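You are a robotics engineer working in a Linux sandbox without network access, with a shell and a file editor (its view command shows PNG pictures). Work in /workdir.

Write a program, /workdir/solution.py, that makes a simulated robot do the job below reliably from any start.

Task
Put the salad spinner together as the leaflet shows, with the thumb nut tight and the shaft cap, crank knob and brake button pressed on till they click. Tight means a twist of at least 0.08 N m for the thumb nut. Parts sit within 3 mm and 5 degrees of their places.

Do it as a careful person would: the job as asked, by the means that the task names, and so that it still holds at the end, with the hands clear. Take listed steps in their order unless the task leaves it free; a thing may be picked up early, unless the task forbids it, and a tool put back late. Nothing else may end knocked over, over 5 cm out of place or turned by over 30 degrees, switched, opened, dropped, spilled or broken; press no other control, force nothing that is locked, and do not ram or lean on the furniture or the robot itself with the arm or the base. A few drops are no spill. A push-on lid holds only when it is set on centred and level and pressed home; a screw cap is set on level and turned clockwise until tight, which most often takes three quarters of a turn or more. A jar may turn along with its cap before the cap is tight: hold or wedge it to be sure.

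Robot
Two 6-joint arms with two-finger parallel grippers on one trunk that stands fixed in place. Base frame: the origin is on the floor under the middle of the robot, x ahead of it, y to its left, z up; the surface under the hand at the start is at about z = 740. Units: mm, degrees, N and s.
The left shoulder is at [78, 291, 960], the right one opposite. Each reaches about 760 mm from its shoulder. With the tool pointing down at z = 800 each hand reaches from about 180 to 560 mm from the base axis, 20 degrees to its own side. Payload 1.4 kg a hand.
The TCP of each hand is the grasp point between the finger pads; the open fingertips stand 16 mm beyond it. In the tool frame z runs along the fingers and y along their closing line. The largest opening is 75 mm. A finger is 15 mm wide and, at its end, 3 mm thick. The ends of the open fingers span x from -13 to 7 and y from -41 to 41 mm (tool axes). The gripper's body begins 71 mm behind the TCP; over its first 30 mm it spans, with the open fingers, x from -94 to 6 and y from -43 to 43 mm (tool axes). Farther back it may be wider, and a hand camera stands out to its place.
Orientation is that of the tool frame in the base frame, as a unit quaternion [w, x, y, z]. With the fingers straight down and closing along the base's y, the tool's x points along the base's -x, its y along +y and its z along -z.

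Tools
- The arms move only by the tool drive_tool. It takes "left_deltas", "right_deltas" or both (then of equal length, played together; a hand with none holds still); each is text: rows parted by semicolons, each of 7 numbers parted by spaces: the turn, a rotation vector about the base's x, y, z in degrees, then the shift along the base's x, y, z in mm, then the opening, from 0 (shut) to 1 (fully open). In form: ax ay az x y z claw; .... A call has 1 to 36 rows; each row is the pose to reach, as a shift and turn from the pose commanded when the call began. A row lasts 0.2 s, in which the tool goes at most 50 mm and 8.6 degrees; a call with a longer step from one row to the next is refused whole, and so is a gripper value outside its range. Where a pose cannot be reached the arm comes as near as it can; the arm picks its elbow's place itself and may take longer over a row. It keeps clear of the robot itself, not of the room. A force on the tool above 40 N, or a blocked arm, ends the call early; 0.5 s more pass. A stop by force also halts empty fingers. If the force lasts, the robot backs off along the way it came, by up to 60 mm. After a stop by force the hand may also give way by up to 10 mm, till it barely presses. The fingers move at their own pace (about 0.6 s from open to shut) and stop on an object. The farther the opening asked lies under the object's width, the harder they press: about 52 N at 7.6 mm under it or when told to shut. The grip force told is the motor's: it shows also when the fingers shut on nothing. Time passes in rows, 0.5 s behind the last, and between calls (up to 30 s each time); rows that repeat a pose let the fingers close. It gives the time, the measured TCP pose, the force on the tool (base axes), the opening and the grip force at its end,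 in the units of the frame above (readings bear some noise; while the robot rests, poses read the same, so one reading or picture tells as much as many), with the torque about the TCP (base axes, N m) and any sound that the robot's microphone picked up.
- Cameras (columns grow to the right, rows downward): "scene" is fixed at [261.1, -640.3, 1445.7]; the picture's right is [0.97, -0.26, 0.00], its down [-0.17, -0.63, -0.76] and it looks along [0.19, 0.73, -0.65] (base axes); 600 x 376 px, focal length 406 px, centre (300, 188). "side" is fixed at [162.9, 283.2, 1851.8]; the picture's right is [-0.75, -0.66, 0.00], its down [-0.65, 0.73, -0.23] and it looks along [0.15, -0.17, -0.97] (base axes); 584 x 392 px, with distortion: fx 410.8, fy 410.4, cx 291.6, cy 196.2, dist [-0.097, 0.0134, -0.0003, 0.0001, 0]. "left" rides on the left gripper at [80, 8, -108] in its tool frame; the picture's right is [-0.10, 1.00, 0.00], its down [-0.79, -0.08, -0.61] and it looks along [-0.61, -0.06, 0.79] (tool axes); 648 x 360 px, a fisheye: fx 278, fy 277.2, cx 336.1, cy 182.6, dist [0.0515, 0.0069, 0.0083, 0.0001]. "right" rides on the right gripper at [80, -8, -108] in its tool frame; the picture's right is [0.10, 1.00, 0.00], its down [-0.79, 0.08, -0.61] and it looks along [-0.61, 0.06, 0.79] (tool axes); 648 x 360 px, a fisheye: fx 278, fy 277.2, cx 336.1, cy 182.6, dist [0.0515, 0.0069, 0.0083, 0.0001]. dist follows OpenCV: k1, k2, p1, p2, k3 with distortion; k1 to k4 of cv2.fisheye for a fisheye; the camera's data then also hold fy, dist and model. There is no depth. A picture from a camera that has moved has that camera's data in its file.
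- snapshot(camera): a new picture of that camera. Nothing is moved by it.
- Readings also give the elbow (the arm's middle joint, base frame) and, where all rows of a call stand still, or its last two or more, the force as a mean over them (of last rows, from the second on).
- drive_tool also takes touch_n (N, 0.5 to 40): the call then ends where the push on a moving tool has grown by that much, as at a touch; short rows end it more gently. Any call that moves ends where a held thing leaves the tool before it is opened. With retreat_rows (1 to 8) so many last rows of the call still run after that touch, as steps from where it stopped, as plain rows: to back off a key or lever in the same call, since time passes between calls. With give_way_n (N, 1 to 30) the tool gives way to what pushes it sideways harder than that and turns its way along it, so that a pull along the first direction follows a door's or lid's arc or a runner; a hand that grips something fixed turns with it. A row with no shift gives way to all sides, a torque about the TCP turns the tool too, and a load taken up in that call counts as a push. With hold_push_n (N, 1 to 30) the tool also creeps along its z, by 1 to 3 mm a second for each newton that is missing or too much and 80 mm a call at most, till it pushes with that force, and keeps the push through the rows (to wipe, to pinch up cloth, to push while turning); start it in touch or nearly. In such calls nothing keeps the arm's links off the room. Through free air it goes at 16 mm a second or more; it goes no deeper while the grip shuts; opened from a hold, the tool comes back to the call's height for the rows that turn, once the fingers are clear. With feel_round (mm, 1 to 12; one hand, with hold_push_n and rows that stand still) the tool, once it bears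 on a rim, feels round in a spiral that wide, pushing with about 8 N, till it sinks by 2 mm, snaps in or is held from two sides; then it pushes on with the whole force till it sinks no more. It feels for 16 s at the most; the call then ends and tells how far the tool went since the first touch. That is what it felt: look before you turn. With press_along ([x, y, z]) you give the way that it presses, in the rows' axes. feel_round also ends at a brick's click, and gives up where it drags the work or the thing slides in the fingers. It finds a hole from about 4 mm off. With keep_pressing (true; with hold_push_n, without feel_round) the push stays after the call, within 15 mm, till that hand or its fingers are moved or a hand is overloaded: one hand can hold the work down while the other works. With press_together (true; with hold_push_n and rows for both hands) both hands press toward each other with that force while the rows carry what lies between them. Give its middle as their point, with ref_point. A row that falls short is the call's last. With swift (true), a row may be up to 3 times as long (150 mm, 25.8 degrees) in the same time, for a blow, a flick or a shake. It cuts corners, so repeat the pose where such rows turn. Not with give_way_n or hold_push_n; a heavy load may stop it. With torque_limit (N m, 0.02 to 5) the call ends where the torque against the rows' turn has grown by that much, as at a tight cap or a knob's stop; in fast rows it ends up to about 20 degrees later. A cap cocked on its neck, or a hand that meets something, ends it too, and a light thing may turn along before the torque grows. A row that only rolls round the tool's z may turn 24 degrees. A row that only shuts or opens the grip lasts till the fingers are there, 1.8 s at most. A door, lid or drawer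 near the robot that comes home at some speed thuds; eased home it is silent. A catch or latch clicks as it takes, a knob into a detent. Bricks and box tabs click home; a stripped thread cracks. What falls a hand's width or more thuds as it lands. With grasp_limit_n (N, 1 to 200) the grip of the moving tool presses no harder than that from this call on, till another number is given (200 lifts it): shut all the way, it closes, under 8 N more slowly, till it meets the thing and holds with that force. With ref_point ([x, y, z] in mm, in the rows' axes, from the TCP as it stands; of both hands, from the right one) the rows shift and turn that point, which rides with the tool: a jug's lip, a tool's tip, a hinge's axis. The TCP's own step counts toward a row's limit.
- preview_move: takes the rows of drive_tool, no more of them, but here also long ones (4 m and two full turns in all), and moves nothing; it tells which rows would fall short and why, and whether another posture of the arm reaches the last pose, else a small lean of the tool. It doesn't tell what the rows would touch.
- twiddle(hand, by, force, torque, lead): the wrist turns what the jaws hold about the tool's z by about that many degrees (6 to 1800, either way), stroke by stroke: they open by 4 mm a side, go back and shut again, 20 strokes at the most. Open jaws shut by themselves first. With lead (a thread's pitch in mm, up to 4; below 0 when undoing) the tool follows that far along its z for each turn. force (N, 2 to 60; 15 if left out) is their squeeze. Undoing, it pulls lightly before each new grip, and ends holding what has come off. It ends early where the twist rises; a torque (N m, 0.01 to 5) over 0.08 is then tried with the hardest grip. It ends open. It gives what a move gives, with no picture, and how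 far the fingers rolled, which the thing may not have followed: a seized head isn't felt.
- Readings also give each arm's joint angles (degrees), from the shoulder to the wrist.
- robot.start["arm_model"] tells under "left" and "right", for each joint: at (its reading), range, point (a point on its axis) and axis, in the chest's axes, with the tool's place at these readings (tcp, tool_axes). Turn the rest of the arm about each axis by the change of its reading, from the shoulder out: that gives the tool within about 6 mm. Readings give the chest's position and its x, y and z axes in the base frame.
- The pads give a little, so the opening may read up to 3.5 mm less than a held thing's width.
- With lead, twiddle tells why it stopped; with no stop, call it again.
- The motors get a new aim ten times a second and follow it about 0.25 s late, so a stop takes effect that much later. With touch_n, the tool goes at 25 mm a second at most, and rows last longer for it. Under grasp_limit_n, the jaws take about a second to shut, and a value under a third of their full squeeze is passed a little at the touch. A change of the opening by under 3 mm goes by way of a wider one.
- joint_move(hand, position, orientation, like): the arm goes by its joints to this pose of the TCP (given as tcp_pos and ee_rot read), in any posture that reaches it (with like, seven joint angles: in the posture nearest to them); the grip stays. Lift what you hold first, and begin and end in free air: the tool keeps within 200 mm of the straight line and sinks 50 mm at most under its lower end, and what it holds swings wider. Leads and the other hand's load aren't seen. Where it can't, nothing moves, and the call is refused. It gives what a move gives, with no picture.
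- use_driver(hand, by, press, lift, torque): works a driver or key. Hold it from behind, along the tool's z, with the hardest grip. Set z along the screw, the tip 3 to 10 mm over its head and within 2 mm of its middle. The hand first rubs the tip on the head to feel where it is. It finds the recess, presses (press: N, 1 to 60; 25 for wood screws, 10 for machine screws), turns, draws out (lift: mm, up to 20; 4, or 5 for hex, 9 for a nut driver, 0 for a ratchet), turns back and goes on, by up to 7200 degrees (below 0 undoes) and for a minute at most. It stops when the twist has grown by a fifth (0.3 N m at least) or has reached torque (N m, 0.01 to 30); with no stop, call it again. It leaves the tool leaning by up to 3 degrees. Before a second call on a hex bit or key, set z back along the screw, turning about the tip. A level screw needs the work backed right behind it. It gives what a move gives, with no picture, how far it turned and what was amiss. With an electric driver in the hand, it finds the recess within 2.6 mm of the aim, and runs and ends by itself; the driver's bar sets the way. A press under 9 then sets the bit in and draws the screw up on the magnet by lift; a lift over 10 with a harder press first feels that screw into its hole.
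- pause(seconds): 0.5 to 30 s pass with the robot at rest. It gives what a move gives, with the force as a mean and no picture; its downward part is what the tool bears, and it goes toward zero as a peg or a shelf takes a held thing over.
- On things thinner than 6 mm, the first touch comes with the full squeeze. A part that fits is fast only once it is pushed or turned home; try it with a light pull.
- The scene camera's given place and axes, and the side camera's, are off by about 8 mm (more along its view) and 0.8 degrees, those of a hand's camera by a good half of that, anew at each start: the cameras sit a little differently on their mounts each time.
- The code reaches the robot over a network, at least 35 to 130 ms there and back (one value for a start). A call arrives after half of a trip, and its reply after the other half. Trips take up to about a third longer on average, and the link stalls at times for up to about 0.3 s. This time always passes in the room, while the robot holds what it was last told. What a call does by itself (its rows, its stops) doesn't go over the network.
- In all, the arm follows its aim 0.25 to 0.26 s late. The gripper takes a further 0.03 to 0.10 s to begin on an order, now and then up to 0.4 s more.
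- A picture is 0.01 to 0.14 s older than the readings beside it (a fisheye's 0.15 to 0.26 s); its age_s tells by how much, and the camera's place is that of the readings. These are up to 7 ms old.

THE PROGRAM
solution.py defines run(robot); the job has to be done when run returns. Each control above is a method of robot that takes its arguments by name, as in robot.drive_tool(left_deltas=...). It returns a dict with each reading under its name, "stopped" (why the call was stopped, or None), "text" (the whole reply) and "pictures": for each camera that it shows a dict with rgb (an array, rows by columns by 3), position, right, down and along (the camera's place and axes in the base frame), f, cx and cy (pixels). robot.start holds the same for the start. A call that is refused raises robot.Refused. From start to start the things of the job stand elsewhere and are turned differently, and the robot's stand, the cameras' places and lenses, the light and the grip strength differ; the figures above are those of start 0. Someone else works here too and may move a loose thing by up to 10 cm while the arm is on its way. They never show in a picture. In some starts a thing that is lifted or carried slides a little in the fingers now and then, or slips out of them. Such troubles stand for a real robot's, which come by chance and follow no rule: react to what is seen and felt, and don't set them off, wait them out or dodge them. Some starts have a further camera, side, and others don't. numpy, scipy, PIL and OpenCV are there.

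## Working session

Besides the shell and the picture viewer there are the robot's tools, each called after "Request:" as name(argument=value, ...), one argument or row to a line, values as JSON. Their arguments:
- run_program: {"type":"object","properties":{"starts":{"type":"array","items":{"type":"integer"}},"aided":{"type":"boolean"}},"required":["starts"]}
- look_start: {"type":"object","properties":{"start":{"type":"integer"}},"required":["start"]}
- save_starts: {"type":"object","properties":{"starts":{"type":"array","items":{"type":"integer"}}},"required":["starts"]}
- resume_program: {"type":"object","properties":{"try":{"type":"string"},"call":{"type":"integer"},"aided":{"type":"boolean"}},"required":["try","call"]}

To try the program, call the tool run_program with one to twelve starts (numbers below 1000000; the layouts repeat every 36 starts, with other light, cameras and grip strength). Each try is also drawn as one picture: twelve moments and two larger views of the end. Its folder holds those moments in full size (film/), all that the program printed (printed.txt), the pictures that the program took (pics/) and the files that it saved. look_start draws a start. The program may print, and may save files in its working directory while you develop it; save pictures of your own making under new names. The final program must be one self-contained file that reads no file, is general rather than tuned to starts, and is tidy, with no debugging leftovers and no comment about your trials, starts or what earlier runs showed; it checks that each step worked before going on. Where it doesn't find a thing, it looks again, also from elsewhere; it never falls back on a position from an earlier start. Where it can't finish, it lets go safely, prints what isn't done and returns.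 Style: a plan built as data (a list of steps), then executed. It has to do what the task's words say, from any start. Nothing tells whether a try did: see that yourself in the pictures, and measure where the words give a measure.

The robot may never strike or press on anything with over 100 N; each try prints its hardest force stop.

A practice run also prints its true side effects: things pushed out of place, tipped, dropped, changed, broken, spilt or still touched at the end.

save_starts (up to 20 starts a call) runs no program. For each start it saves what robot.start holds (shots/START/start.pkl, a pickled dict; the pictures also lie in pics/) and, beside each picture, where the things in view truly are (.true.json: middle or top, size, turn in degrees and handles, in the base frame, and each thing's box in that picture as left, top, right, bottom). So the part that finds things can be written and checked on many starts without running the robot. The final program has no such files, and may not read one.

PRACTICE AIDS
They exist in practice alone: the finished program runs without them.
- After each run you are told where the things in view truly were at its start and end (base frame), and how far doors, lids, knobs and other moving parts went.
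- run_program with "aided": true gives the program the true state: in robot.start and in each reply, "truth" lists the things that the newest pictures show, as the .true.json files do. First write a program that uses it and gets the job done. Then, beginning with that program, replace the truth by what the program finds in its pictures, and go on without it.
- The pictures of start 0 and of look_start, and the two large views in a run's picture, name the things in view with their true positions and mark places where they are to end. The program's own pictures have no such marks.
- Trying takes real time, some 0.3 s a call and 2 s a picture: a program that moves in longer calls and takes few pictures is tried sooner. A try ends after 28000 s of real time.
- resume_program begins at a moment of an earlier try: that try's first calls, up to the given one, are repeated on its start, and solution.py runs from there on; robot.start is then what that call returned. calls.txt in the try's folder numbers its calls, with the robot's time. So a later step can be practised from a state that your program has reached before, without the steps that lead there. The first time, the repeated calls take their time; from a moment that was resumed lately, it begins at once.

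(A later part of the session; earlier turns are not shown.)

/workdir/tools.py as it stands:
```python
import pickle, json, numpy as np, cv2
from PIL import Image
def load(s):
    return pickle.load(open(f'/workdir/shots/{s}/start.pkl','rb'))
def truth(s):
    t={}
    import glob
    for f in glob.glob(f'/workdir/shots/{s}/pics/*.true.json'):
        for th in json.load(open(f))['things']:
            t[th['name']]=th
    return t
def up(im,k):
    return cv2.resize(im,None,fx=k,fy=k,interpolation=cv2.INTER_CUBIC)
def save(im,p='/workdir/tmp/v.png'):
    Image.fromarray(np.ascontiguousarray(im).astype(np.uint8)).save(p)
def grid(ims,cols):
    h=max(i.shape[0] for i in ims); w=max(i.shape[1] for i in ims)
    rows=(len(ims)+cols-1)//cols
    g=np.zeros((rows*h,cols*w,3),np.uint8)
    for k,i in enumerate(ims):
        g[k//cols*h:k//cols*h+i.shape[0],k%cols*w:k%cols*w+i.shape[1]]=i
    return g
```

View /workdir/tmp/v.png

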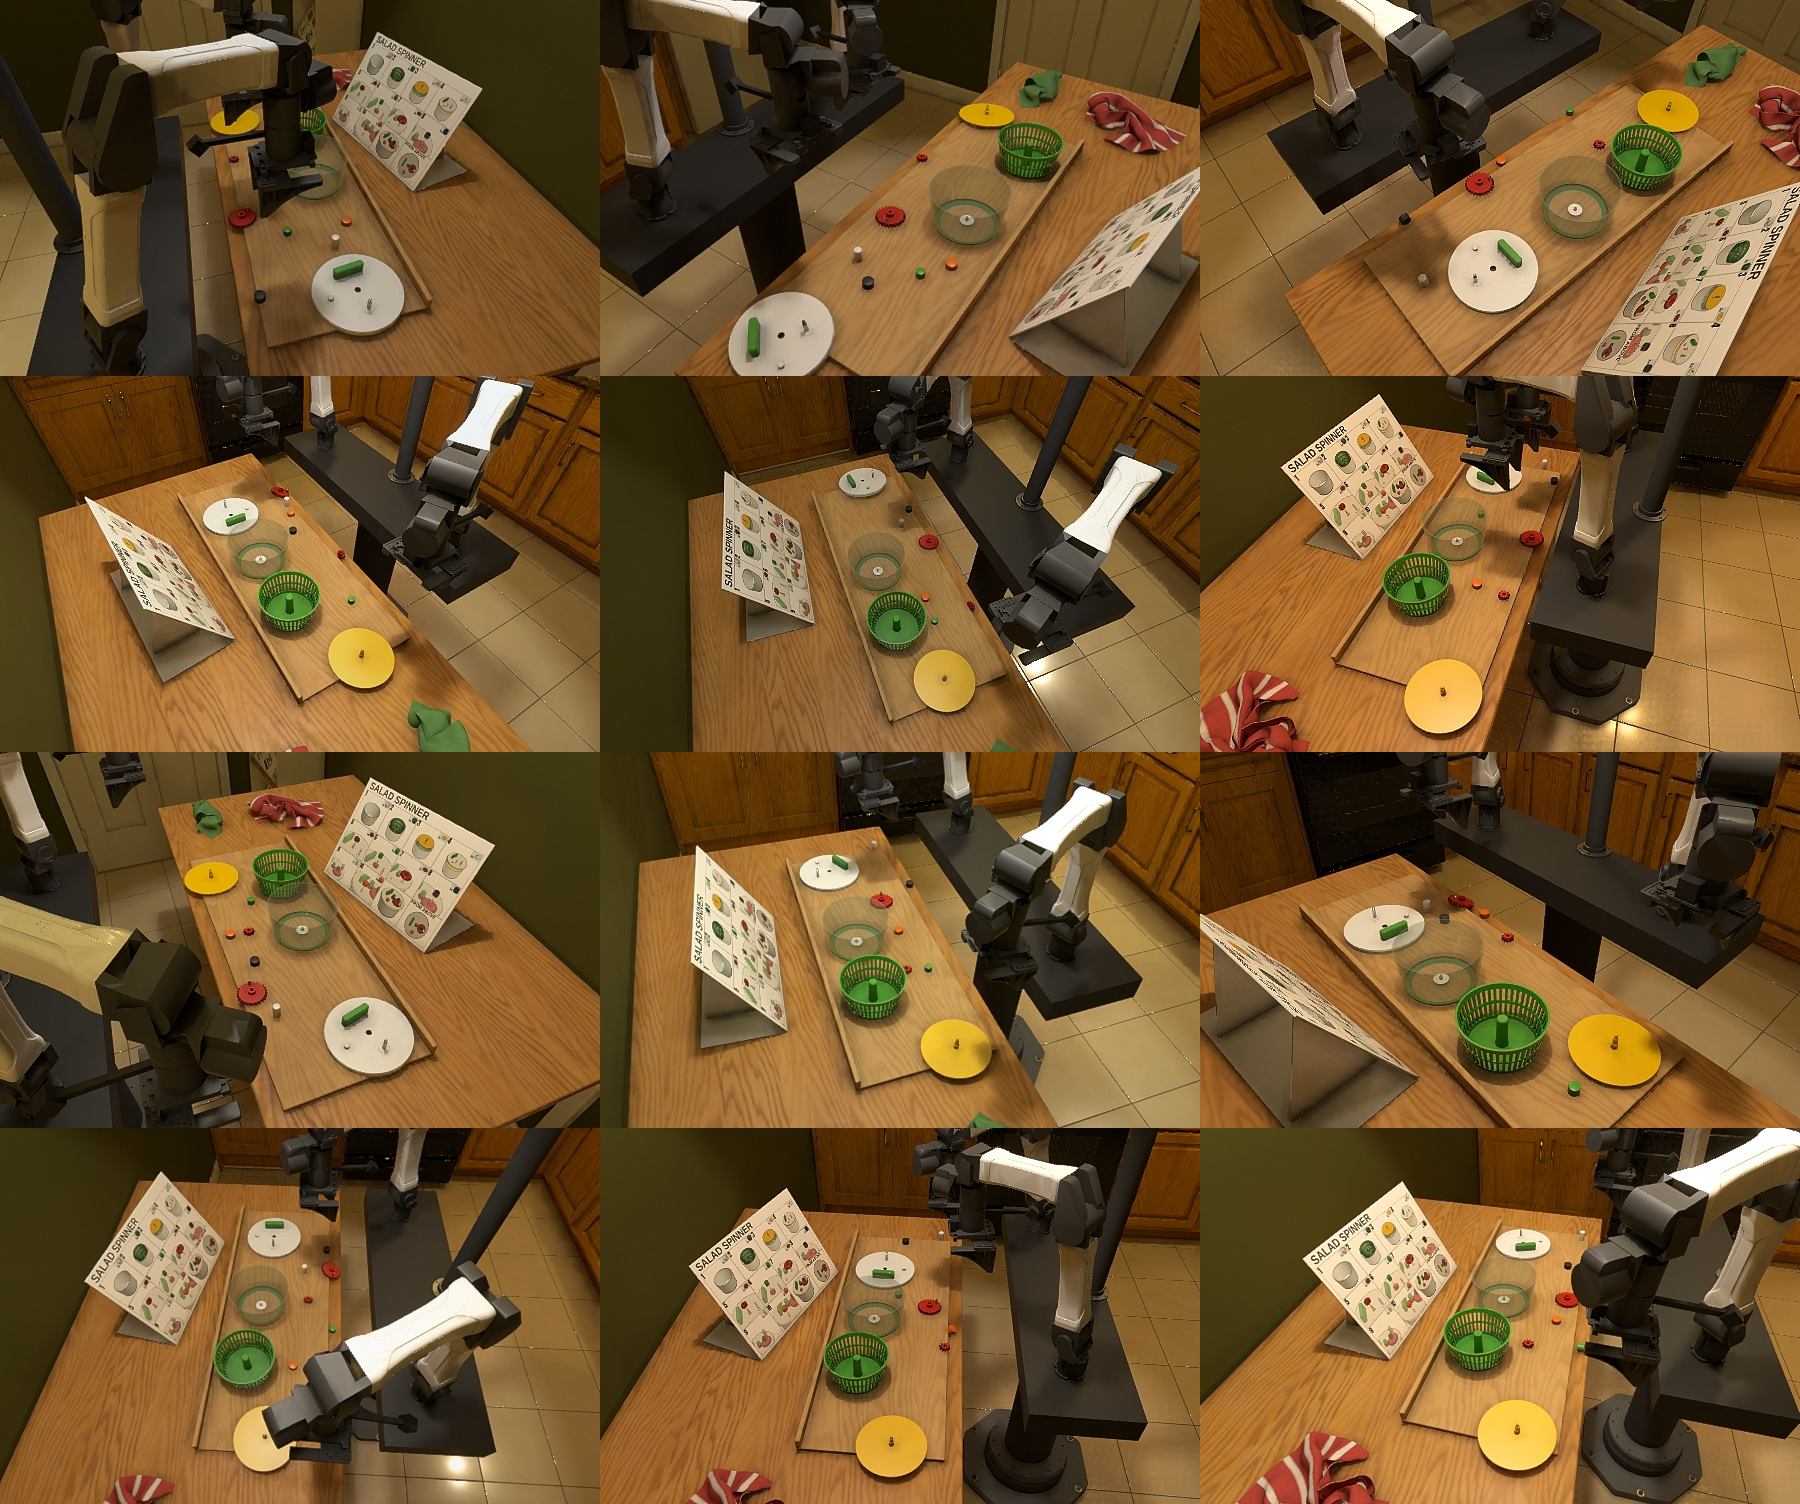

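```bash
cd /workdir; python3 -c "
from tools import *
names=['spinner basket','drive disc','spinner lid','small gear','shaft cap','crank wheel','thumb nut','crank knob','brake button']
for s in range(36):
    t=truth(s)
    print(s,' '.join('%s(z%d,t%s)'%(n.split()[-1][:4],t[n]['centre'][2],t[n]['tilt']) for n in names if t[n]['tilt'] or t[n]['foot_top_z'][0]!=752))
print({k for s in range(36) for t in truth(s).values() for k in t})
d=load(0)
a=up(d['pictures']['left']['rgb'],1.5)
b=up(d['pictures']['right']['rgb'],1.5)
save(grid([a,b],2))
"
```

```text
0 
1 disc(z769,t7) lid(z770,t5)
2 cap(z748,t0) nut(z752,t88) butt(z747,t0)
3 gear(z755,t90) whee(z763,t21)
4 lid(z773,t7) gear(z754,t49)
5 knob(z756,t0)
6 
7 nut(z748,t0) knob(z756,t0)
8 whee(z762,t19) butt(z747,t0)
9 cap(z748,t0) whee(z762,t19)
10 knob(z756,t0) butt(z753,t36)
11 cap(z750,t90)
12 disc(z770,t7) nut(z748,t0)
13 gear(z754,t50) nut(z748,t0)
14 knob(z756,t0)
15 
16 cap(z748,t0) nut(z748,t0) knob(z756,t0)
17 gear(z746,t0)
18 
19 knob(z756,t0) butt(z747,t0)
20 cap(z748,t0) whee(z759,t13) nut(z748,t180)
21 whee(z763,t20)
22 disc(z770,t8) gear(z753,t39) butt(z747,t0)
23 whee(z762,t19)
24 disc(z772,t10) gear(z746,t0)
25 disc(z770,t8) gear(z753,t44) cap(z750,t90) whee(z759,t13)
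26 cap(z748,t0) nut(z748,t0) knob(z756,t0) butt(z747,t0)
27 disc(z772,t9) gear(z754,t49) nut(z748,t0)
28 disc(z771,t7) cap(z748,t0) nut(z752,t88) butt(z747,t180)
29 disc(z770,t7) cap(z748,t0) whee(z763,t20)
30 cap(z748,t0)
31 nut(z752,t90)
32 nut(z752,t88) butt(z753,t37)
33 disc(z772,t9) gear(z753,t39) nut(z748,t0) butt(z747,t0)
34 gear(z746,t0) nut(z748,t0) butt(z747,t0)
35 
{'foot_top_z', 'corners', 'tilt', 'top_z', 'own_corners', 'centre', 'lies_open', 'yaw', 'name', 'box', 'size'}
```

View /workdir/tmp/v.png

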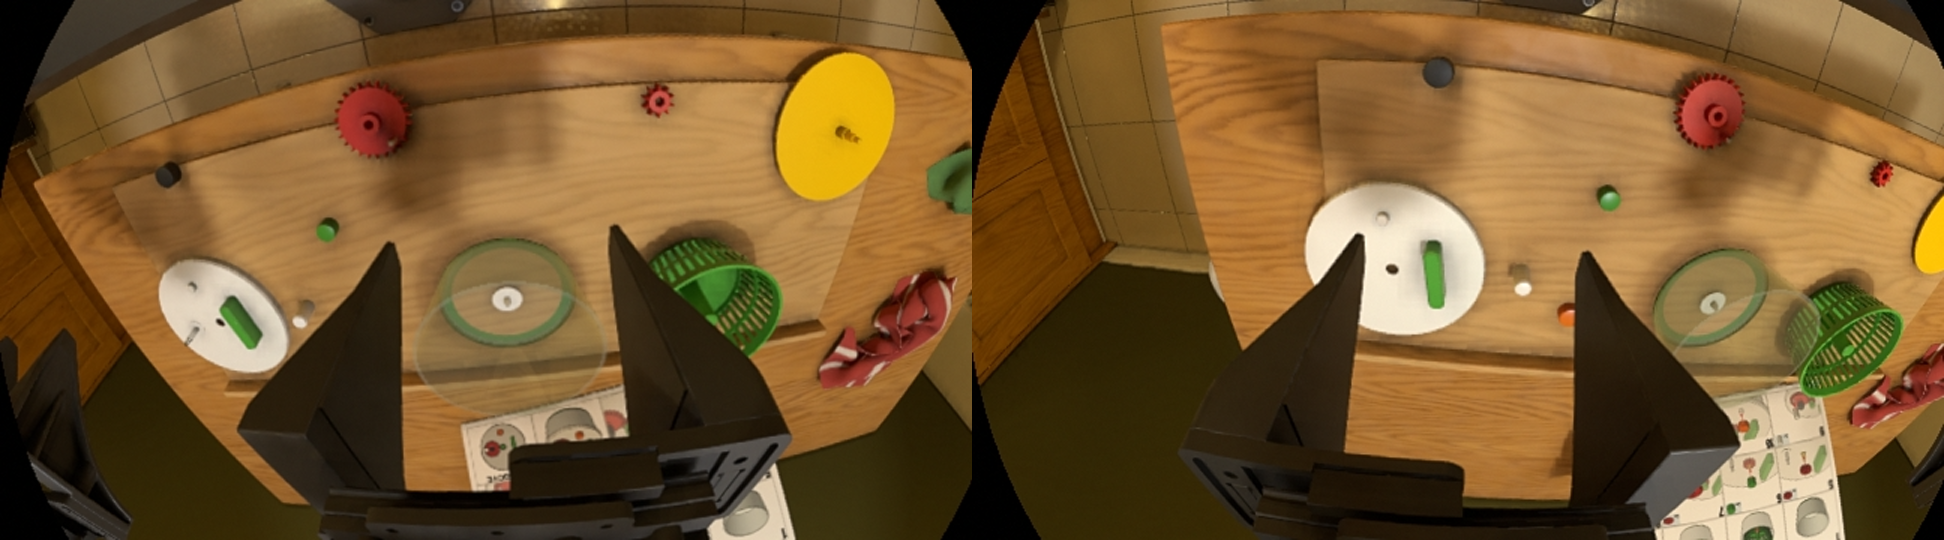

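```bash
cd /workdir; mkdir -p src; cat > src/base0.py <<'E'
import math, pickle, sys, os, time
import numpy as np
import cv2
from scipy.spatial.transform import Rotation as Rot

def rotv(v):
    return Rot.from_rotvec(np.radians(np.asarray(v, float))).as_matrix()
def vrot(R):
    return np.degrees(Rot.from_matrix(R).as_rotvec())
def quat(q):
    return Rot.from_quat([q[1], q[2], q[3], q[0]]).as_matrix()
def toolR(yaw, pitch):
    return rotv([0, 0, yaw]) @ rotv([0, -pitch, 0]) @ np.diag([-1., 1, -1])

class Kin:
    def __init__(s, m, chest):
        k = [0, 1, 3, 4, 5, 6]
        s.q0 = np.array(m['at'])[k]; s.rng = np.array(m['range'])[k]
        s.pt = np.array(m['point'])[k] + chest
        s.ax = np.array(m['axis'])[k]; s.ax /= np.linalg.norm(s.ax, axis=1)[:, None]
        s.p0 = np.array(m['tcp']) + chest
        u, _, vt = np.linalg.svd(np.array(m['tool_axes']).T); s.R0 = u @ vt
    def fk(s, q, jac=False):
        R = np.eye(3); t = np.zeros(3); A = []; P = []
        for i in range(6):
            A.append(R @ s.ax[i]); P.append(R @ s.pt[i] + t)
            Ri = cv2.Rodrigues(s.ax[i] * math.radians(q[i] - s.q0[i]))[0]
            t = t + R @ (s.pt[i] - Ri @ s.pt[i]); R = R @ Ri
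        p = R @ s.p0 + t; R = R @ s.R0
        if not jac: return p, R
        A = np.array(A); P = np.array(P)
        return p, R, np.vstack([np.cross(A, p - P).T * math.pi / 180, A.T]), P
    def ik(s, p, R, q=None):
        if q is None:
            q = np.array([0, 20, 80, 70, 90, 0.]); d = p - s.pt[0]
            q[0] = math.degrees(math.atan2(d[1], d[0])) * s.ax[0][2]
        q = np.array(q, float)
        for it in range(60):
            p1, R1, J, _ = s.fk(q, True)
            e = np.r_[p - p1, 3 * vrot(R @ R1.T)]; J[3:] *= 3
            if np.linalg.norm(e) < .05: break
            dq = np.linalg.solve(J.T @ J + .05 * np.eye(6), J.T @ e)
            dq *= min(1, 20 / np.abs(dq).max())
            q = np.clip(q + dq, s.rng[:, 0], s.rng[:, 1])
        return q, np.linalg.norm(e)

class Dev:
    def __init__(s, robot):
        s.r = robot; s.last = robot.start; s.n = 0; s.open = {'left': 1., 'right': 1.}; s.log = []
        s.truth = {t['name']: t for t in robot.start.get('truth', [])}
    def pose(s, h):
        return np.array(s.last[h + '_tcp_pos']), quat(s.last[h + '_ee_rot'])
    def call(s, name, **kw):
        r = getattr(s.r, name)(**kw)
        if 'left_tcp_pos' in r: s.last = r
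        for t in r.get('truth', []): s.truth[t['name']] = t
        s.log.append((name, kw, {k: v for k, v in r.items() if k != 'pictures'}))
        return r
    def rows(s, h, rows, **kw):
        return s.call('drive_tool', **{h + '_deltas': ';'.join(' '.join('%.3f' % x for x in r) for r in rows)}, **kw)
    def rel(s, h, dp, dr=(0, 0, 0), op=None, step=35, hold=0, **kw):
        if op is not None: s.open[h] = op
        dp = np.array(dp, float); dr = np.array(dr, float)
        n = max(1, math.ceil(max(np.linalg.norm(dp) / step, np.linalg.norm(dr) / 7)))
        rows = [np.r_[dr * k / n, dp * k / n, s.open[h]] for k in range(1, n + 1)]
        return s.rows(h, rows + rows[-1:] * hold, **kw)
    def goto(s, h, p, R, op=None, it=1, **kw):
        for i in range(it):
            p0, R0 = s.pose(h)
            r = s.rel(h, p - p0, vrot(R @ R0.T), op, **kw)
        return r
    def snap(s, cam, tag=''):
        r = s.call('snapshot', camera=cam)
        d = dict(pic=r['pictures'][cam], last={k: v for k, v in s.last.items() if k != 'pictures'}, truth=dict(s.truth), cam=cam, tag=tag)
        pickle.dump(d, open('s%03d_%s_%s.pkl' % (s.n, cam, tag), 'wb')); s.n += 1
        return d
    def done(s):
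        pickle.dump(s.log, open('log.pkl', 'wb'))
E
cat > tmp/reach.py <<'E'
import sys; sys.path.insert(0,'src')
from base0 import *
from tools import *
d=load(0); K=Kin(d['arm_model']['left'],np.array([0,0,960.]))
print(K.fk([0,0,90,90,90,0],True)[3].round(1), K.fk([0,0,90,90,90,0]))
for z in (760,870,930):
  for yaw in (0,30,60,90,110):
    out=[]
    for pitch in (-20,0,10,20,30,40,50):
        q=None; best=0;first=None
        for r in range(150,800,5):
            q1,e=K.ik(np.array([60+r,300,z]),toolR(yaw,pitch),q)
            if e<.5 and q1[2]>15: best=r;q=q1; first=first or r
            elif best: break
        out.append((first,best))
    print(z,yaw,out)
E
PYTHONPATH=. python3 tmp/reach.py
```

```text
Traceback (most recent call last):
  File "/workdir/tmp/reach.py", line 2, in <module>
    from base0 import *
  File "/workdir/src/base0.py", line 3, in <module>
    import cv2
ModuleNotFoundError: No module named 'cv2'
```

```bash
cd /workdir; echo $PYTHONPATH; PYTHONPATH=$PYTHONPATH:. python3 tmp/reach.py
```

```text
[[  60.   300.   919.1]
 [  80.   300.   960. ]
 [  80.   300.  1224. ]
 [ 325.   300.  1284. ]
 [ 364.5  300.  1210. ]
 [ 325.   300.  1174.7]] (array([ 281.00072479,  299.98791063, 1043.70695387]), array([[-9.99999998e-01, -5.74322077e-05, -3.71867857e-05],
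       [-5.74311733e-05,  9.99999998e-01, -2.78167752e-05],
       [ 3.71883832e-05, -2.78146395e-05, -9.99999999e-01]]))
760 0 [(150, 405), (150, 490), (150, 530), (150, 575), (185, 615), (225, 655), (260, 690)]
760 30 [(150, 420), (150, 495), (150, 530), (150, 570), (165, 605), (200, 640), (230, 670)]
760 60 [(150, 460), (150, 510), (150, 530), (150, 550), (150, 570), (150, 590), (150, 605)]
760 90 [(150, 520), (150, 530), (150, 530), (150, 530), (150, 525), (180, 520), (290, 505)]
760 110 [(150, 565), (150, 545), (150, 530), (150, 515), (485, 495), (None, 0), (None, 0)]
870 0 [(150, 355), (150, 465), (150, 510), (150, 550), (150, 595), (150, 640), (150, 680)]
870 30 [(150, 375), (150, 470), (150, 510), (150, 545), (150, 585), (150, 625), (150, 660)]
870 60 [(150, 425), (150, 485), (150, 510), (150, 530), (150, 550), (150, 570), (150, 590)]
870 90 [(150, 500), (150, 505), (150, 510), (150, 505), (150, 500), (180, 490), (290, 470)]
870 110 [(150, 550), (150, 525), (150, 505), (150, 480), (None, 0), (None, 0), (None, 0)]
930 0 [(150, 295), (150, 430), (150, 485), (150, 530), (150, 575), (150, 620), (150, 665)]
930 30 [(150, 315), (150, 435), (150, 485), (150, 525), (150, 565), (150, 605), (150, 645)]
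930 60 [(150, 380), (150, 450), (150, 480), (150, 505), (150, 530), (150, 550), (150, 575)]
930 90 [(150, 470), (150, 475), (150, 475), (150, 470), (150, 460), (180, 445), (290, 415)]
930 110 [(150, 525), (150, 490), (150, 465), (150, 430), (None, 0), (None, 0), (None, 0)]
```

```bash
cd /workdir; cat > src/e1.py <<'E'
def run(robot):
    D = Dev(robot)
    print(os.getcwd(), os.listdir('.'), os.path.exists('/workdir/tools.py'))
    T = {k: np.array(v['centre']) for k, v in D.truth.items()}
    print(robot.start.keys())
    # leaflet
    for p, y, pt in (([600, 250, 1060], 0, 25), ([640, 150, 1050], -5, 30), ([660, 230, 1010], 0, 35), ([660, 120, 990], -10, 38)):
        r = D.goto('left', np.array(p, float), toolR(y, pt), it=2)
        print(r['text'])
        D.snap('left', 'leaf')
    def look(h, name, off, yaw, pitch):
        p0, R0 = D.pose(h)
        D.goto(h, np.r_[p0[:2], max(p0[2], 900)], R0)
        D.goto(h, np.r_[(T[name] + off)[:2], max(900, T[name][2] + off[2])], toolR(yaw, pitch))
        r = D.goto(h, T[name] + off, toolR(yaw, pitch), it=2)
        print(name, T[name] + off, r[h + '_tcp_pos'], r[h + '_contact_force'], r['stopped'])
        D.snap(h, name.split()[-1])
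    look('left', 'spinner bowl', np.array([20, 0, 100]), -15, 10)
    look('left', 'spinner basket', np.array([20, 0, 70]), 0, 10)
    look('left', 'drive disc', np.array([0, 0, 50]), 20, 0)
    look('left', 'drive disc', np.array([-95, -30, 20]), 20, 25)
    look('left', 'small gear', np.array([30, 0, 30]), 0, 0)
    look('left', 'crank wheel', np.array([30, -20, 35]), -30, 0)
    D.goto('left', np.array([300, 300, 950]), toolR(0, 0))
    look('right', 'spinner lid', np.array([10, 0, 55]), 0, 5)
    look('right', 'spinner lid', np.array([-100, -20, 30]), 10, 25)
    look('right', 'thumb nut', np.array([30, 0, 30]), 0, 0)
    look('right', 'shaft cap', np.array([25, 20, 30]), 30, 0)
    look('right', 'crank knob', np.array([25, 20, 40]), 30, 10)
    look('right', 'brake button', np.array([25, 20, 30]), 30, 15)
    D.done()
E
cat src/base0.py src/e1.py > solution.py
```

```text
(no output)
```

Request:
run_program(
  starts=[0],
  aided=true,
)

```text
start 0: the program ran to its end; ended at 71 s after 73 calls; force stops 0; side effects: none; picture: runs/004_start0/film.png
truly, at the start (base frame, mm): spinner basket middle [507.0, 367.0, 790.0], turned -90.0 degrees; drive disc middle [327.0, 518.0, 773.0], turned -177.0 degrees; spinner lid middle [482.0, -200.0, 773.0], turned -83.0 degrees; small gear middle [296.0, 314.0, 758.0], turned 37.0 degrees; crank wheel middle [285.0, 71.0, 764.0], turned 42.0 degrees; shaft cap middle [381.0, -3.0, 760.0], turned 55.0 degrees; thumb nut middle [287.0, -163.0, 760.0], turned 10.0 degrees; crank knob middle [477.0, -69.0, 768.0], turned 129.0 degrees; brake button middle [526.0, -7.0, 759.0], turned -41.0 degrees; spinner bowl middle [492.0, 162.0, 799.0], turned -90.0 degrees; spinner board middle [447.0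, 162.0, 759.0], turned -90.0 degrees
truly, at the end (base frame, mm): spinner basket middle [507.0, 367.0, 790.0], turned -90.0 degrees; drive disc middle [327.0, 518.0, 773.0], turned -177.0 degrees; spinner lid middle [482.0, -200.0, 773.0], turned -83.0 degrees; small gear middle [296.0, 314.0, 758.0], turned 37.0 degrees; crank wheel middle [285.0, 71.0, 764.0], turned 42.0 degrees; shaft cap middle [381.0, -3.0, 760.0], turned 55.0 degrees; thumb nut middle [287.0, -163.0, 760.0], turned 10.0 degrees; crank knob middle [477.0, -69.0, 768.0], turned 129.0 degrees; brake button middle [526.0, -7.0, 759.0], turned -41.0 degrees; spinner bowl middle [492.0, 162.0, 799.0], turned -90.0 degrees; spinner board middle [447.0, 162.0, 759.0], turned -90.0 degrees; spinner leaflet middle [785.0, 289.0, 873.0], turned -77.0 degrees
left_grip_force: 0.0
left_joint angles: [9.7, 49.5, 0.0, 22.5, 79.7, 93.6, 8.8]
left_elbow: [275.3, 264.0, 1130.7]
left hand out of reach, approached as far as the arm can: row 1 (row 1: joint 4 at its end (1 is at the shoulder); short by 19.0 mm and 1.0 degrees)
right_tcp_pos: [310.0, -122.1, 996.2]
right_ee_rot: [-0.001, 0.0, 1.0, 0.002]
right_contact_force: [-0.1, 0.4, 0.4]
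right_torque: [-0.03, -0.01, 0.0]
right_width: 74.9
right_grip_force: 0.1
right_joint angles: [31.1, 15.9, 0.0, 82.8, 81.3, 89.8, 31.1]
right_elbow: [141.2, -249.4, 1213.9]
left joints allow a turn about the tool's z of: [130.0, -110.0]
chest position: [0.1, -0.1, 960.0]
chest axes: [[1.0, 0.0, 0.0], [0.0, 1.0, 0.0], [0.0, 0.0, 1.0]]
time: 8.3
left_tcp_pos: [573.0, 202.2, 1027.0]
left_ee_rot: [0.256, 0.016, 0.966, -0.012]
left_contact_force: [0.8, 0.0, 0.8]
left_torque: [-0.08, -0.32, -0.03]
left_width: 74.9
left_grip_force: 0.0
left_joint angles: [11.3, 54.0, 0.0, 15.4, 81.1, 93.8, 8.4]
left_elbow: [289.2, 253.5, 1116.0]
left hand out of reach, approached as far as the arm can: row 1 (row 1: joint 4 at its end (1 is at the shoulder); short by 22.0 mm and 2.0 degrees)
right_tcp_pos: [310.1, -122.1, 996.2]
right_ee_rot: [-0.001, 0.0, 1.0, 0.002]
right_contact_force: [0.4, -0.5, -0.4]
right_torque: [0.02, 0.03, 0.0]
right_width: 74.9
right_grip_force: 0.1
right_joint angles: [31.1, 15.9, 0.0, 82.8, 81.3, 89.8, 31.1]
right_elbow: [141.2, -249.4, 1213.9]
left joints allow a turn about the tool's z of: [130.0, -110.0]
chest position: [0.1, -0.1, 960.0]
chest axes: [[1.0, 0.0, 0.0], [0.0, 1.0, 0.0], [0.0, 0.0, 1.0]]
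spinner bowl [512. 162. 899.] [511.3, 162.3, 901.6] [-2.3, 1.0, -1.3] None
spinner basket [527. 367. 860.] [527.4, 366.6, 861.8] [1.7, 0.1, 0.2] None
drive disc [327. 518. 823.] [326.5, 516.9, 822.2] [0.2, 0.2, 0.0] None
drive disc [232. 488. 793.] [230.8, 486.2, 791.5] [-0.3, 0.0, 1.1] None
small gear [326. 314. 788.] [324.7, 314.0, 787.3] [-2.3, -0.3, -0.2] None
crank wheel [315.  51. 799.] [316.2, 49.1, 901.5] [0.0, 1.1, -0.2] None
spinner lid [ 492. -200.  828.] [490.9, -201.3, 827.4] [-3.6, -0.7, -0.8] None
spinner lid [ 382. -220.  803.] [379.6, -220.1, 801.7] [-1.3, -0.2, -0.9] None
thumb nut [ 317. -163.  790.] [316.3, -162.5, 789.5] [0.0, -0.9, 0.2] None
shaft cap [406.  17. 790.] [405.2, 16.2, 806.6] [-0.6, -2.5, 9.4] None
crank knob [502. -49. 808.] [495.7, -51.6, 799.8] [-2.2, -1.4, 0.1] None
brake button [551.  13. 789.] [503.9, -44.0, 869.3] [1.2, 0.4, -0.3] None
```

```bash
cd /workdir; ls runs/004_start0 runs/004_start0/pics | tr '\n' ' '; head -3 runs/004_start0/printed.txt; cat runs/004_start0/calls.txt | cut -c1-200 | sed -n '1,4p;30,42p'; python3 -c "
from tools import *
import glob
L=[pickle.load(open(f,'rb')) for f in sorted(glob.glob('runs/004_start0/s*.pkl'))]
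save(grid([d['pic']['rgb'][::-1,::-1] for d in L[:4]]+[d['pic']['rgb'] for d in L[4:]],4))
G=pickle.load(open('runs/004_start0/log.pkl','rb'))
for n,kw,r in G:
    for l in r['text'].split('\n'):
        if 'reach' in l or 'robot' in l or 'clear' in l: print(r.get('time'),l[:220])
print(G[0][2].keys()); print(G[2][2])
"
```

```text
runs/004_start0: calls.txt film film.png log.pkl pics printed.txt s000_left_leaf.pkl s001_left_leaf.pkl s002_left_leaf.pkl s003_left_leaf.pkl s004_left_bowl.pkl s005_left_basket.pkl s006_left_disc.pkl s007_left_disc.pkl s008_left_gear.pkl s009_left_wheel.pkl s010_right_lid.pkl s011_right_lid.pkl s012_right_nut.pkl s013_right_cap.pkl s014_right_knob.pkl s015_right_button.pkl solution.py  runs/004_start0/pics: 000_left.json 000_left.png 000_right.json 000_right.png 000_scene.json 000_scene.png 000_side.json 000_side.png 003_left.json 003_left.png 006_left.json 006_left.png 010_left.json 010_left.png 013_left.json 013_left.png 019_left.json 019_left.png 025_left.json 025_left.png 031_left.json 031_left.png 037_left.json 037_left.png 043_left.json 043_left.png 049_left.json 049_left.png 056_right.json 056_right.png 062_right.json 062_right.png 068_right.json 068_right.png 074_right.json 074_right.png 080_right.json 080_right.png 085_right.json 085_right.png /workdir/runs/004_start0 ['.link', 'solution.py', 'printed.txt', 'pics'] True
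dict_keys(['stopped', 'text', 'time', 'left_tcp_pos', 'left_ee_rot', 'left_contact_force', 'left_torque', 'left_width', 'left_grip_force', 'left_joint angles', 'left_elbow', 'right_tcp_pos', 'right_ee_rot', 'right_contact_force', 'right_torque', 'right_width', 'right_grip_force', 'right_joint angles', 'right_elbow', 'chest position', 'chest axes', 'truth', 'pictures', 'arm_model'])
time: 2.9
1 2.0 s drive_tool
2 2.9 s drive_tool
3 3.0 s snapshot
4 3.9 s drive_tool
30 27.1 s drive_tool
31 27.9 s drive_tool
32 28.1 s snapshot
33 29.5 s drive_tool
34 31.3 s drive_tool
35 32.7 s drive_tool
36 33.6 s drive_tool
37 33.7 s snapshot
38 35.1 s drive_tool
39 37.6 s drive_tool
40 38.4 s drive_tool
41 39.2 s drive_tool
42 39.4 s snapshot
2.0 left hand out of reach, approached as far as the arm can: row 7 (row 7: joint 4 at its end (1 is at the shoulder); short by 12.0 mm and 1.0 degrees)
2.9 left hand out of reach, approached as far as the arm can: row 1 (row 1: joint 4 at its end (1 is at the shoulder); short by 31.0 mm and 1.0 degrees)
3.9 left hand out of reach, approached as far as the arm can: row 1 (row 1: joint 4 at its end (1 is at the shoulder); short by 21.0 mm and 1.0 degrees)
4.7 left hand out of reach, approached as far as the arm can: row 1 (row 1: joint 4 at its end (1 is at the shoulder); short by 29.0 mm and 2.0 degrees)
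5.7 left hand out of reach, approached as far as the arm can: row 1 (row 1: joint 4 at its end (1 is at the shoulder); short by 13.0 mm and 1.0 degrees)
6.5 left hand out of reach, approached as far as the arm can: row 1 (row 1: joint 4 at its end (1 is at the shoulder); short by 19.0 mm and 1.0 degrees)
7.5 left hand out of reach, approached as far as the arm can: row 1 (row 1: joint 4 at its end (1 is at the shoulder); short by 14.0 mm and 1.0 degrees)
8.3 left hand out of reach, approached as far as the arm can: row 1 (row 1: joint 4 at its end (1 is at the shoulder); short by 22.0 mm and 2.0 degrees)
38.4 left hand out of reach, approached as far as the arm can: row 1 (row 1: the arm would meet the other arm; short by 35.0 mm and 0.0 degrees)
39.2 left hand out of reach, approached as far as the arm can: row 1 (row 1: the arm would meet the other arm; short by 34.0 mm and 0.0 degrees)
60.1 right hand out of reach, approached as far as the arm can: row 6 (row 6: joint 4 at its end (1 is at the shoulder); short by 16.0 mm and 2.0 degrees)
65.0 right hand out of reach, approached as far as the arm can: row 3 (row 3: joint 4 at its end (1 is at the shoulder); short by 20.0 mm and 1.0 degrees)
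68.5 right hand out of reach, approached as far as the arm can: row 3 (row 3: the arm can't take that pose from this posture; short by 18.0 mm and 0.0 degrees)
69.4 right hand out of reach, approached as far as the arm can: row 1 (row 1: joint 4 at its end (1 is at the shoulder); short by 26.0 mm and 1.0 degrees)
70.2 right hand out of reach, approached as far as the arm can: row 1 (row 1: the arm can't take that pose from this posture; short by 20.0 mm and 1.0 degrees)
71.0 right hand out of reach, approached as far as the arm can: row 1 (row 1: the arm can't take that pose from this posture; short by 20.0 mm and 1.0 degrees)
dict_keys(['stopped', 'text', 'time', 'left_tcp_pos', 'left_ee_rot', 'left_contact_force', 'left_torque', 'left_width', 'left_grip_force', 'left_joint angles', 'left_elbow', 'left hand out of reach, approached as far as the arm can', 'right_tcp_pos', 'right_ee_rot', 'right_contact_force', 'right_torque', 'right_width', 'right_grip_force', 'right_joint angles', 'right_elbow', "left joints allow a turn about the tool's z of", 'chest position', 'chest axes', 'truth'])
{'stopped': None, 'text': 'taken', 'taken': '', 'truth': [{'name': 'spinner basket', 'centre': [507.0, 367.0, 790.0], 'size': [159.0, 159.0, 76.0], 'yaw': -90.0, 'tilt': 0, 'foot_top_z': [752.0, 828.0]}, {'name': 'drive disc', 'centre': [327.0, 518.0, 773.0], 'size': [158.0, 158.0, 42.0], 'yaw': -177.0, 'tilt': 0, 'foot_top_z': [752.0, 794.0]}, {'name': 'spinner lid', 'centre': [482.0, -200.0, 773.0], 'size': [188.0, 188.0, 43.0], 'yaw': -83.0, 'tilt': 0, 'foot_top_z': [752.0, 795.0]}, {'name': 'small gear', 'centre': [296.0, 314.0, 758.0], 'size': [29.0, 28.0, 12.0], 'yaw': 37.0, 'tilt': 0, 'foot_top_z': [752.0, 764.0]}, {'name': 'crank wheel', 'centre': [285.0, 71.0, 764.0], 'size': [69.0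, 69.0, 24.0], 'yaw': 42.0, 'tilt': 0, 'foot_top_z': [752.0, 776.0]}, {'name': 'shaft cap', 'centre': [381.0, -3.0, 760.0], 'size': [20.0, 20.0, 16.0], 'yaw': 55.0, 'tilt': 0, 'foot_top_z': [752.0, 768.0]}, {'name': 'thumb nut', 'centre': [287.0, -163.0, 760.0], 'size': [24.0, 24.0, 16.0], 'yaw': 10.0, 'tilt': 0, 'foot_top_z': [752.0, 768.0]}, {'name': 'crank knob', 'centre': [477.0, -69.0, 768.0], 'size': [18.0, 18.0, 32.0], 'yaw': 129.0, 'tilt': 0, 'foot_top_z': [752.0, 784.0]}, {'name': 'brake button', 'centre': [526.0, -7.0, 759.0], 'size': [26.0, 26.0, 14.0], 'yaw': -41.0, 'tilt': 0, 'foot_top_z': [752.0, 766.0]}, {'name': 'spinner bowl', 'centre': [492.0, 162.0, 799.0], 'size': [177.0, 177.0, 95.0], 'yaw': -90.0, 'tilt': 0, 'foot_top_z': [752.0, 847.0]}, {'name': 'spinner board', 'centre': [447.0, 162.0, 759.0], 'size': [860.0, 330.0, 38.0], 'yaw': -90.0, 'tilt': 0, 'foot_top_z': [740.0, 778.0]}, {'name': 'spinner leaflet', 'centre': [785.0, 289.0, 873.0], 'size': [420.0, 193.0, 265.0], 'yaw': -77.0, 'tilt': 0, 'foot_top_z': [740.0, 1005.0]}]}
```

View /workdir/tmp/v.png

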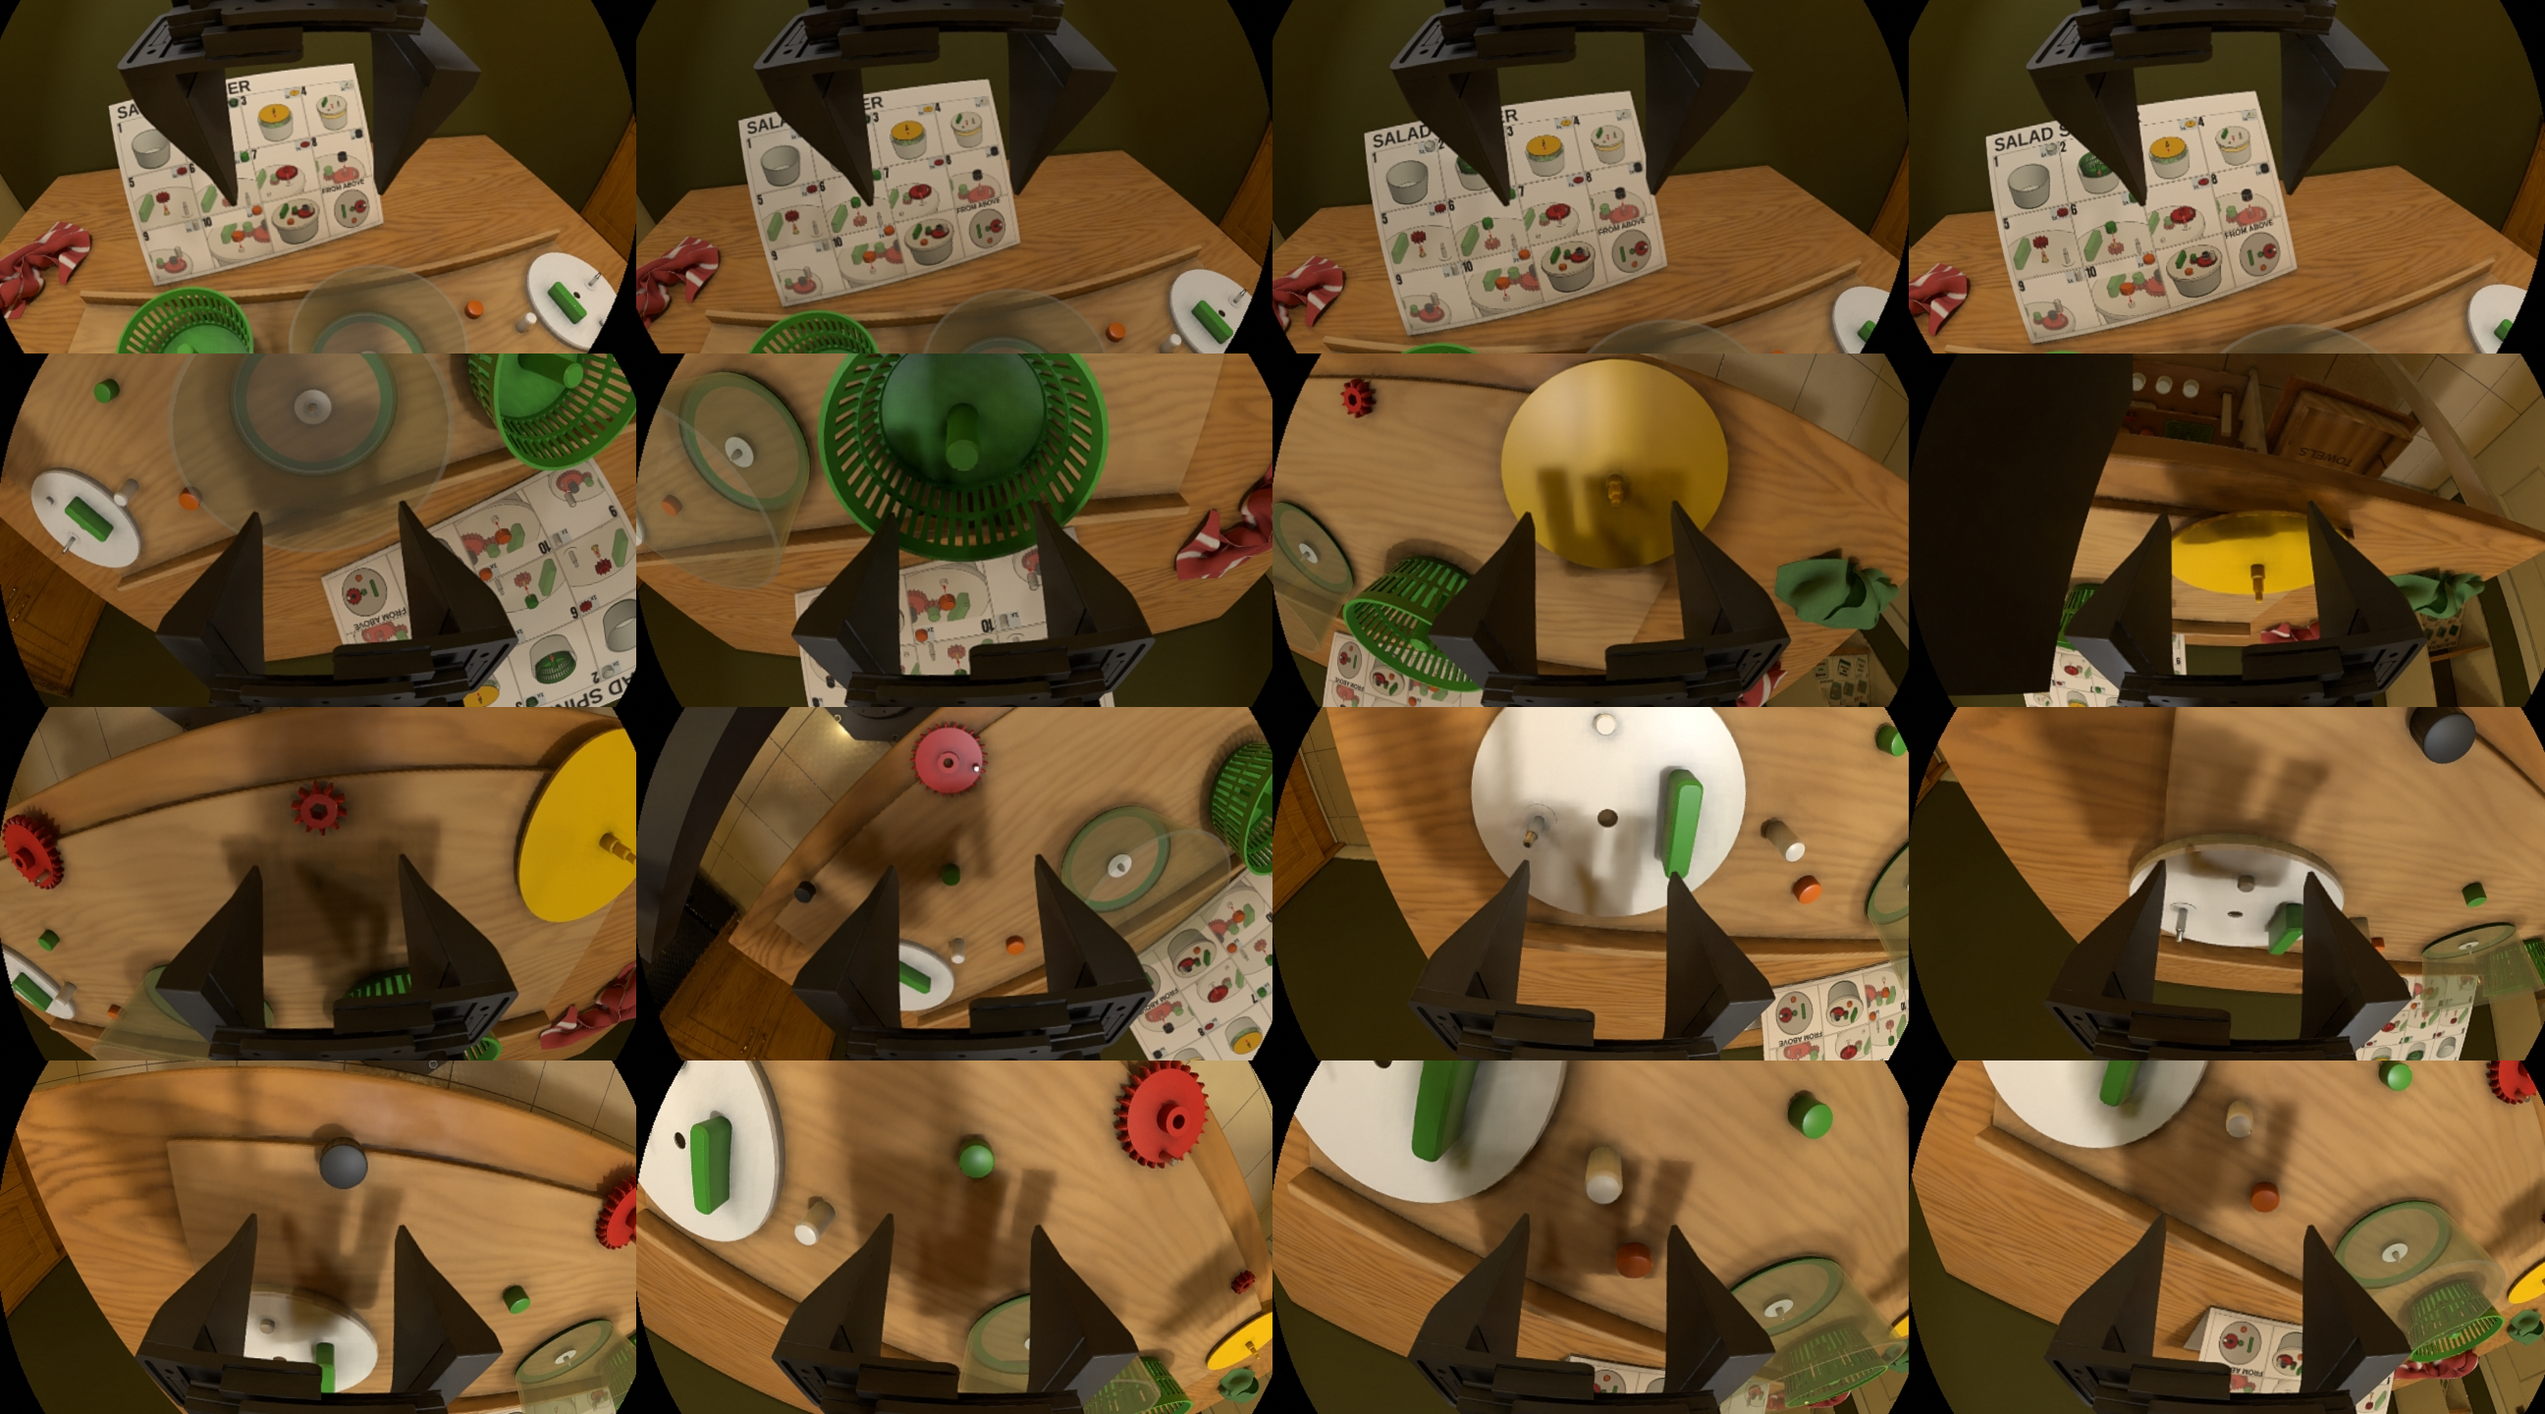

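```bash
cd /workdir; python3 -c "
from tools import *
import glob
L=[pickle.load(open(f,'rb'))['pic']['rgb'] for f in sorted(glob.glob('runs/004_start0/s*.pkl'))]
def c(i,x,y,r,flip=False):
    im=L[i]; im=cv2.copyMakeBorder(im,100,100,100,100,0)[y+100-r:y+100+r,x+100-r:x+100+r]
    im=cv2.resize(im,(400,400),interpolation=cv2.INTER_CUBIC)
    im=(255*(im/255.)**.7)
    return im[::-1,::-1] if flip else im
save(grid([c(4,318,55,30),c(7,355,232,25,1),c(6,350,138,25),c(8,325,100,35),c(9,318,52,42),c(13,535,55,58),c(10,265,120,30),c(11,275,215,25,1),c(11,340,195,25,1),c(10,340,20,25),c(12,350,105,35),c(11,250,170,50,1)],4))
save(up(L[3][::-1,::-1][110:355,70:410],5),'tmp/v2.png')
"
```

```text
(no output)
```

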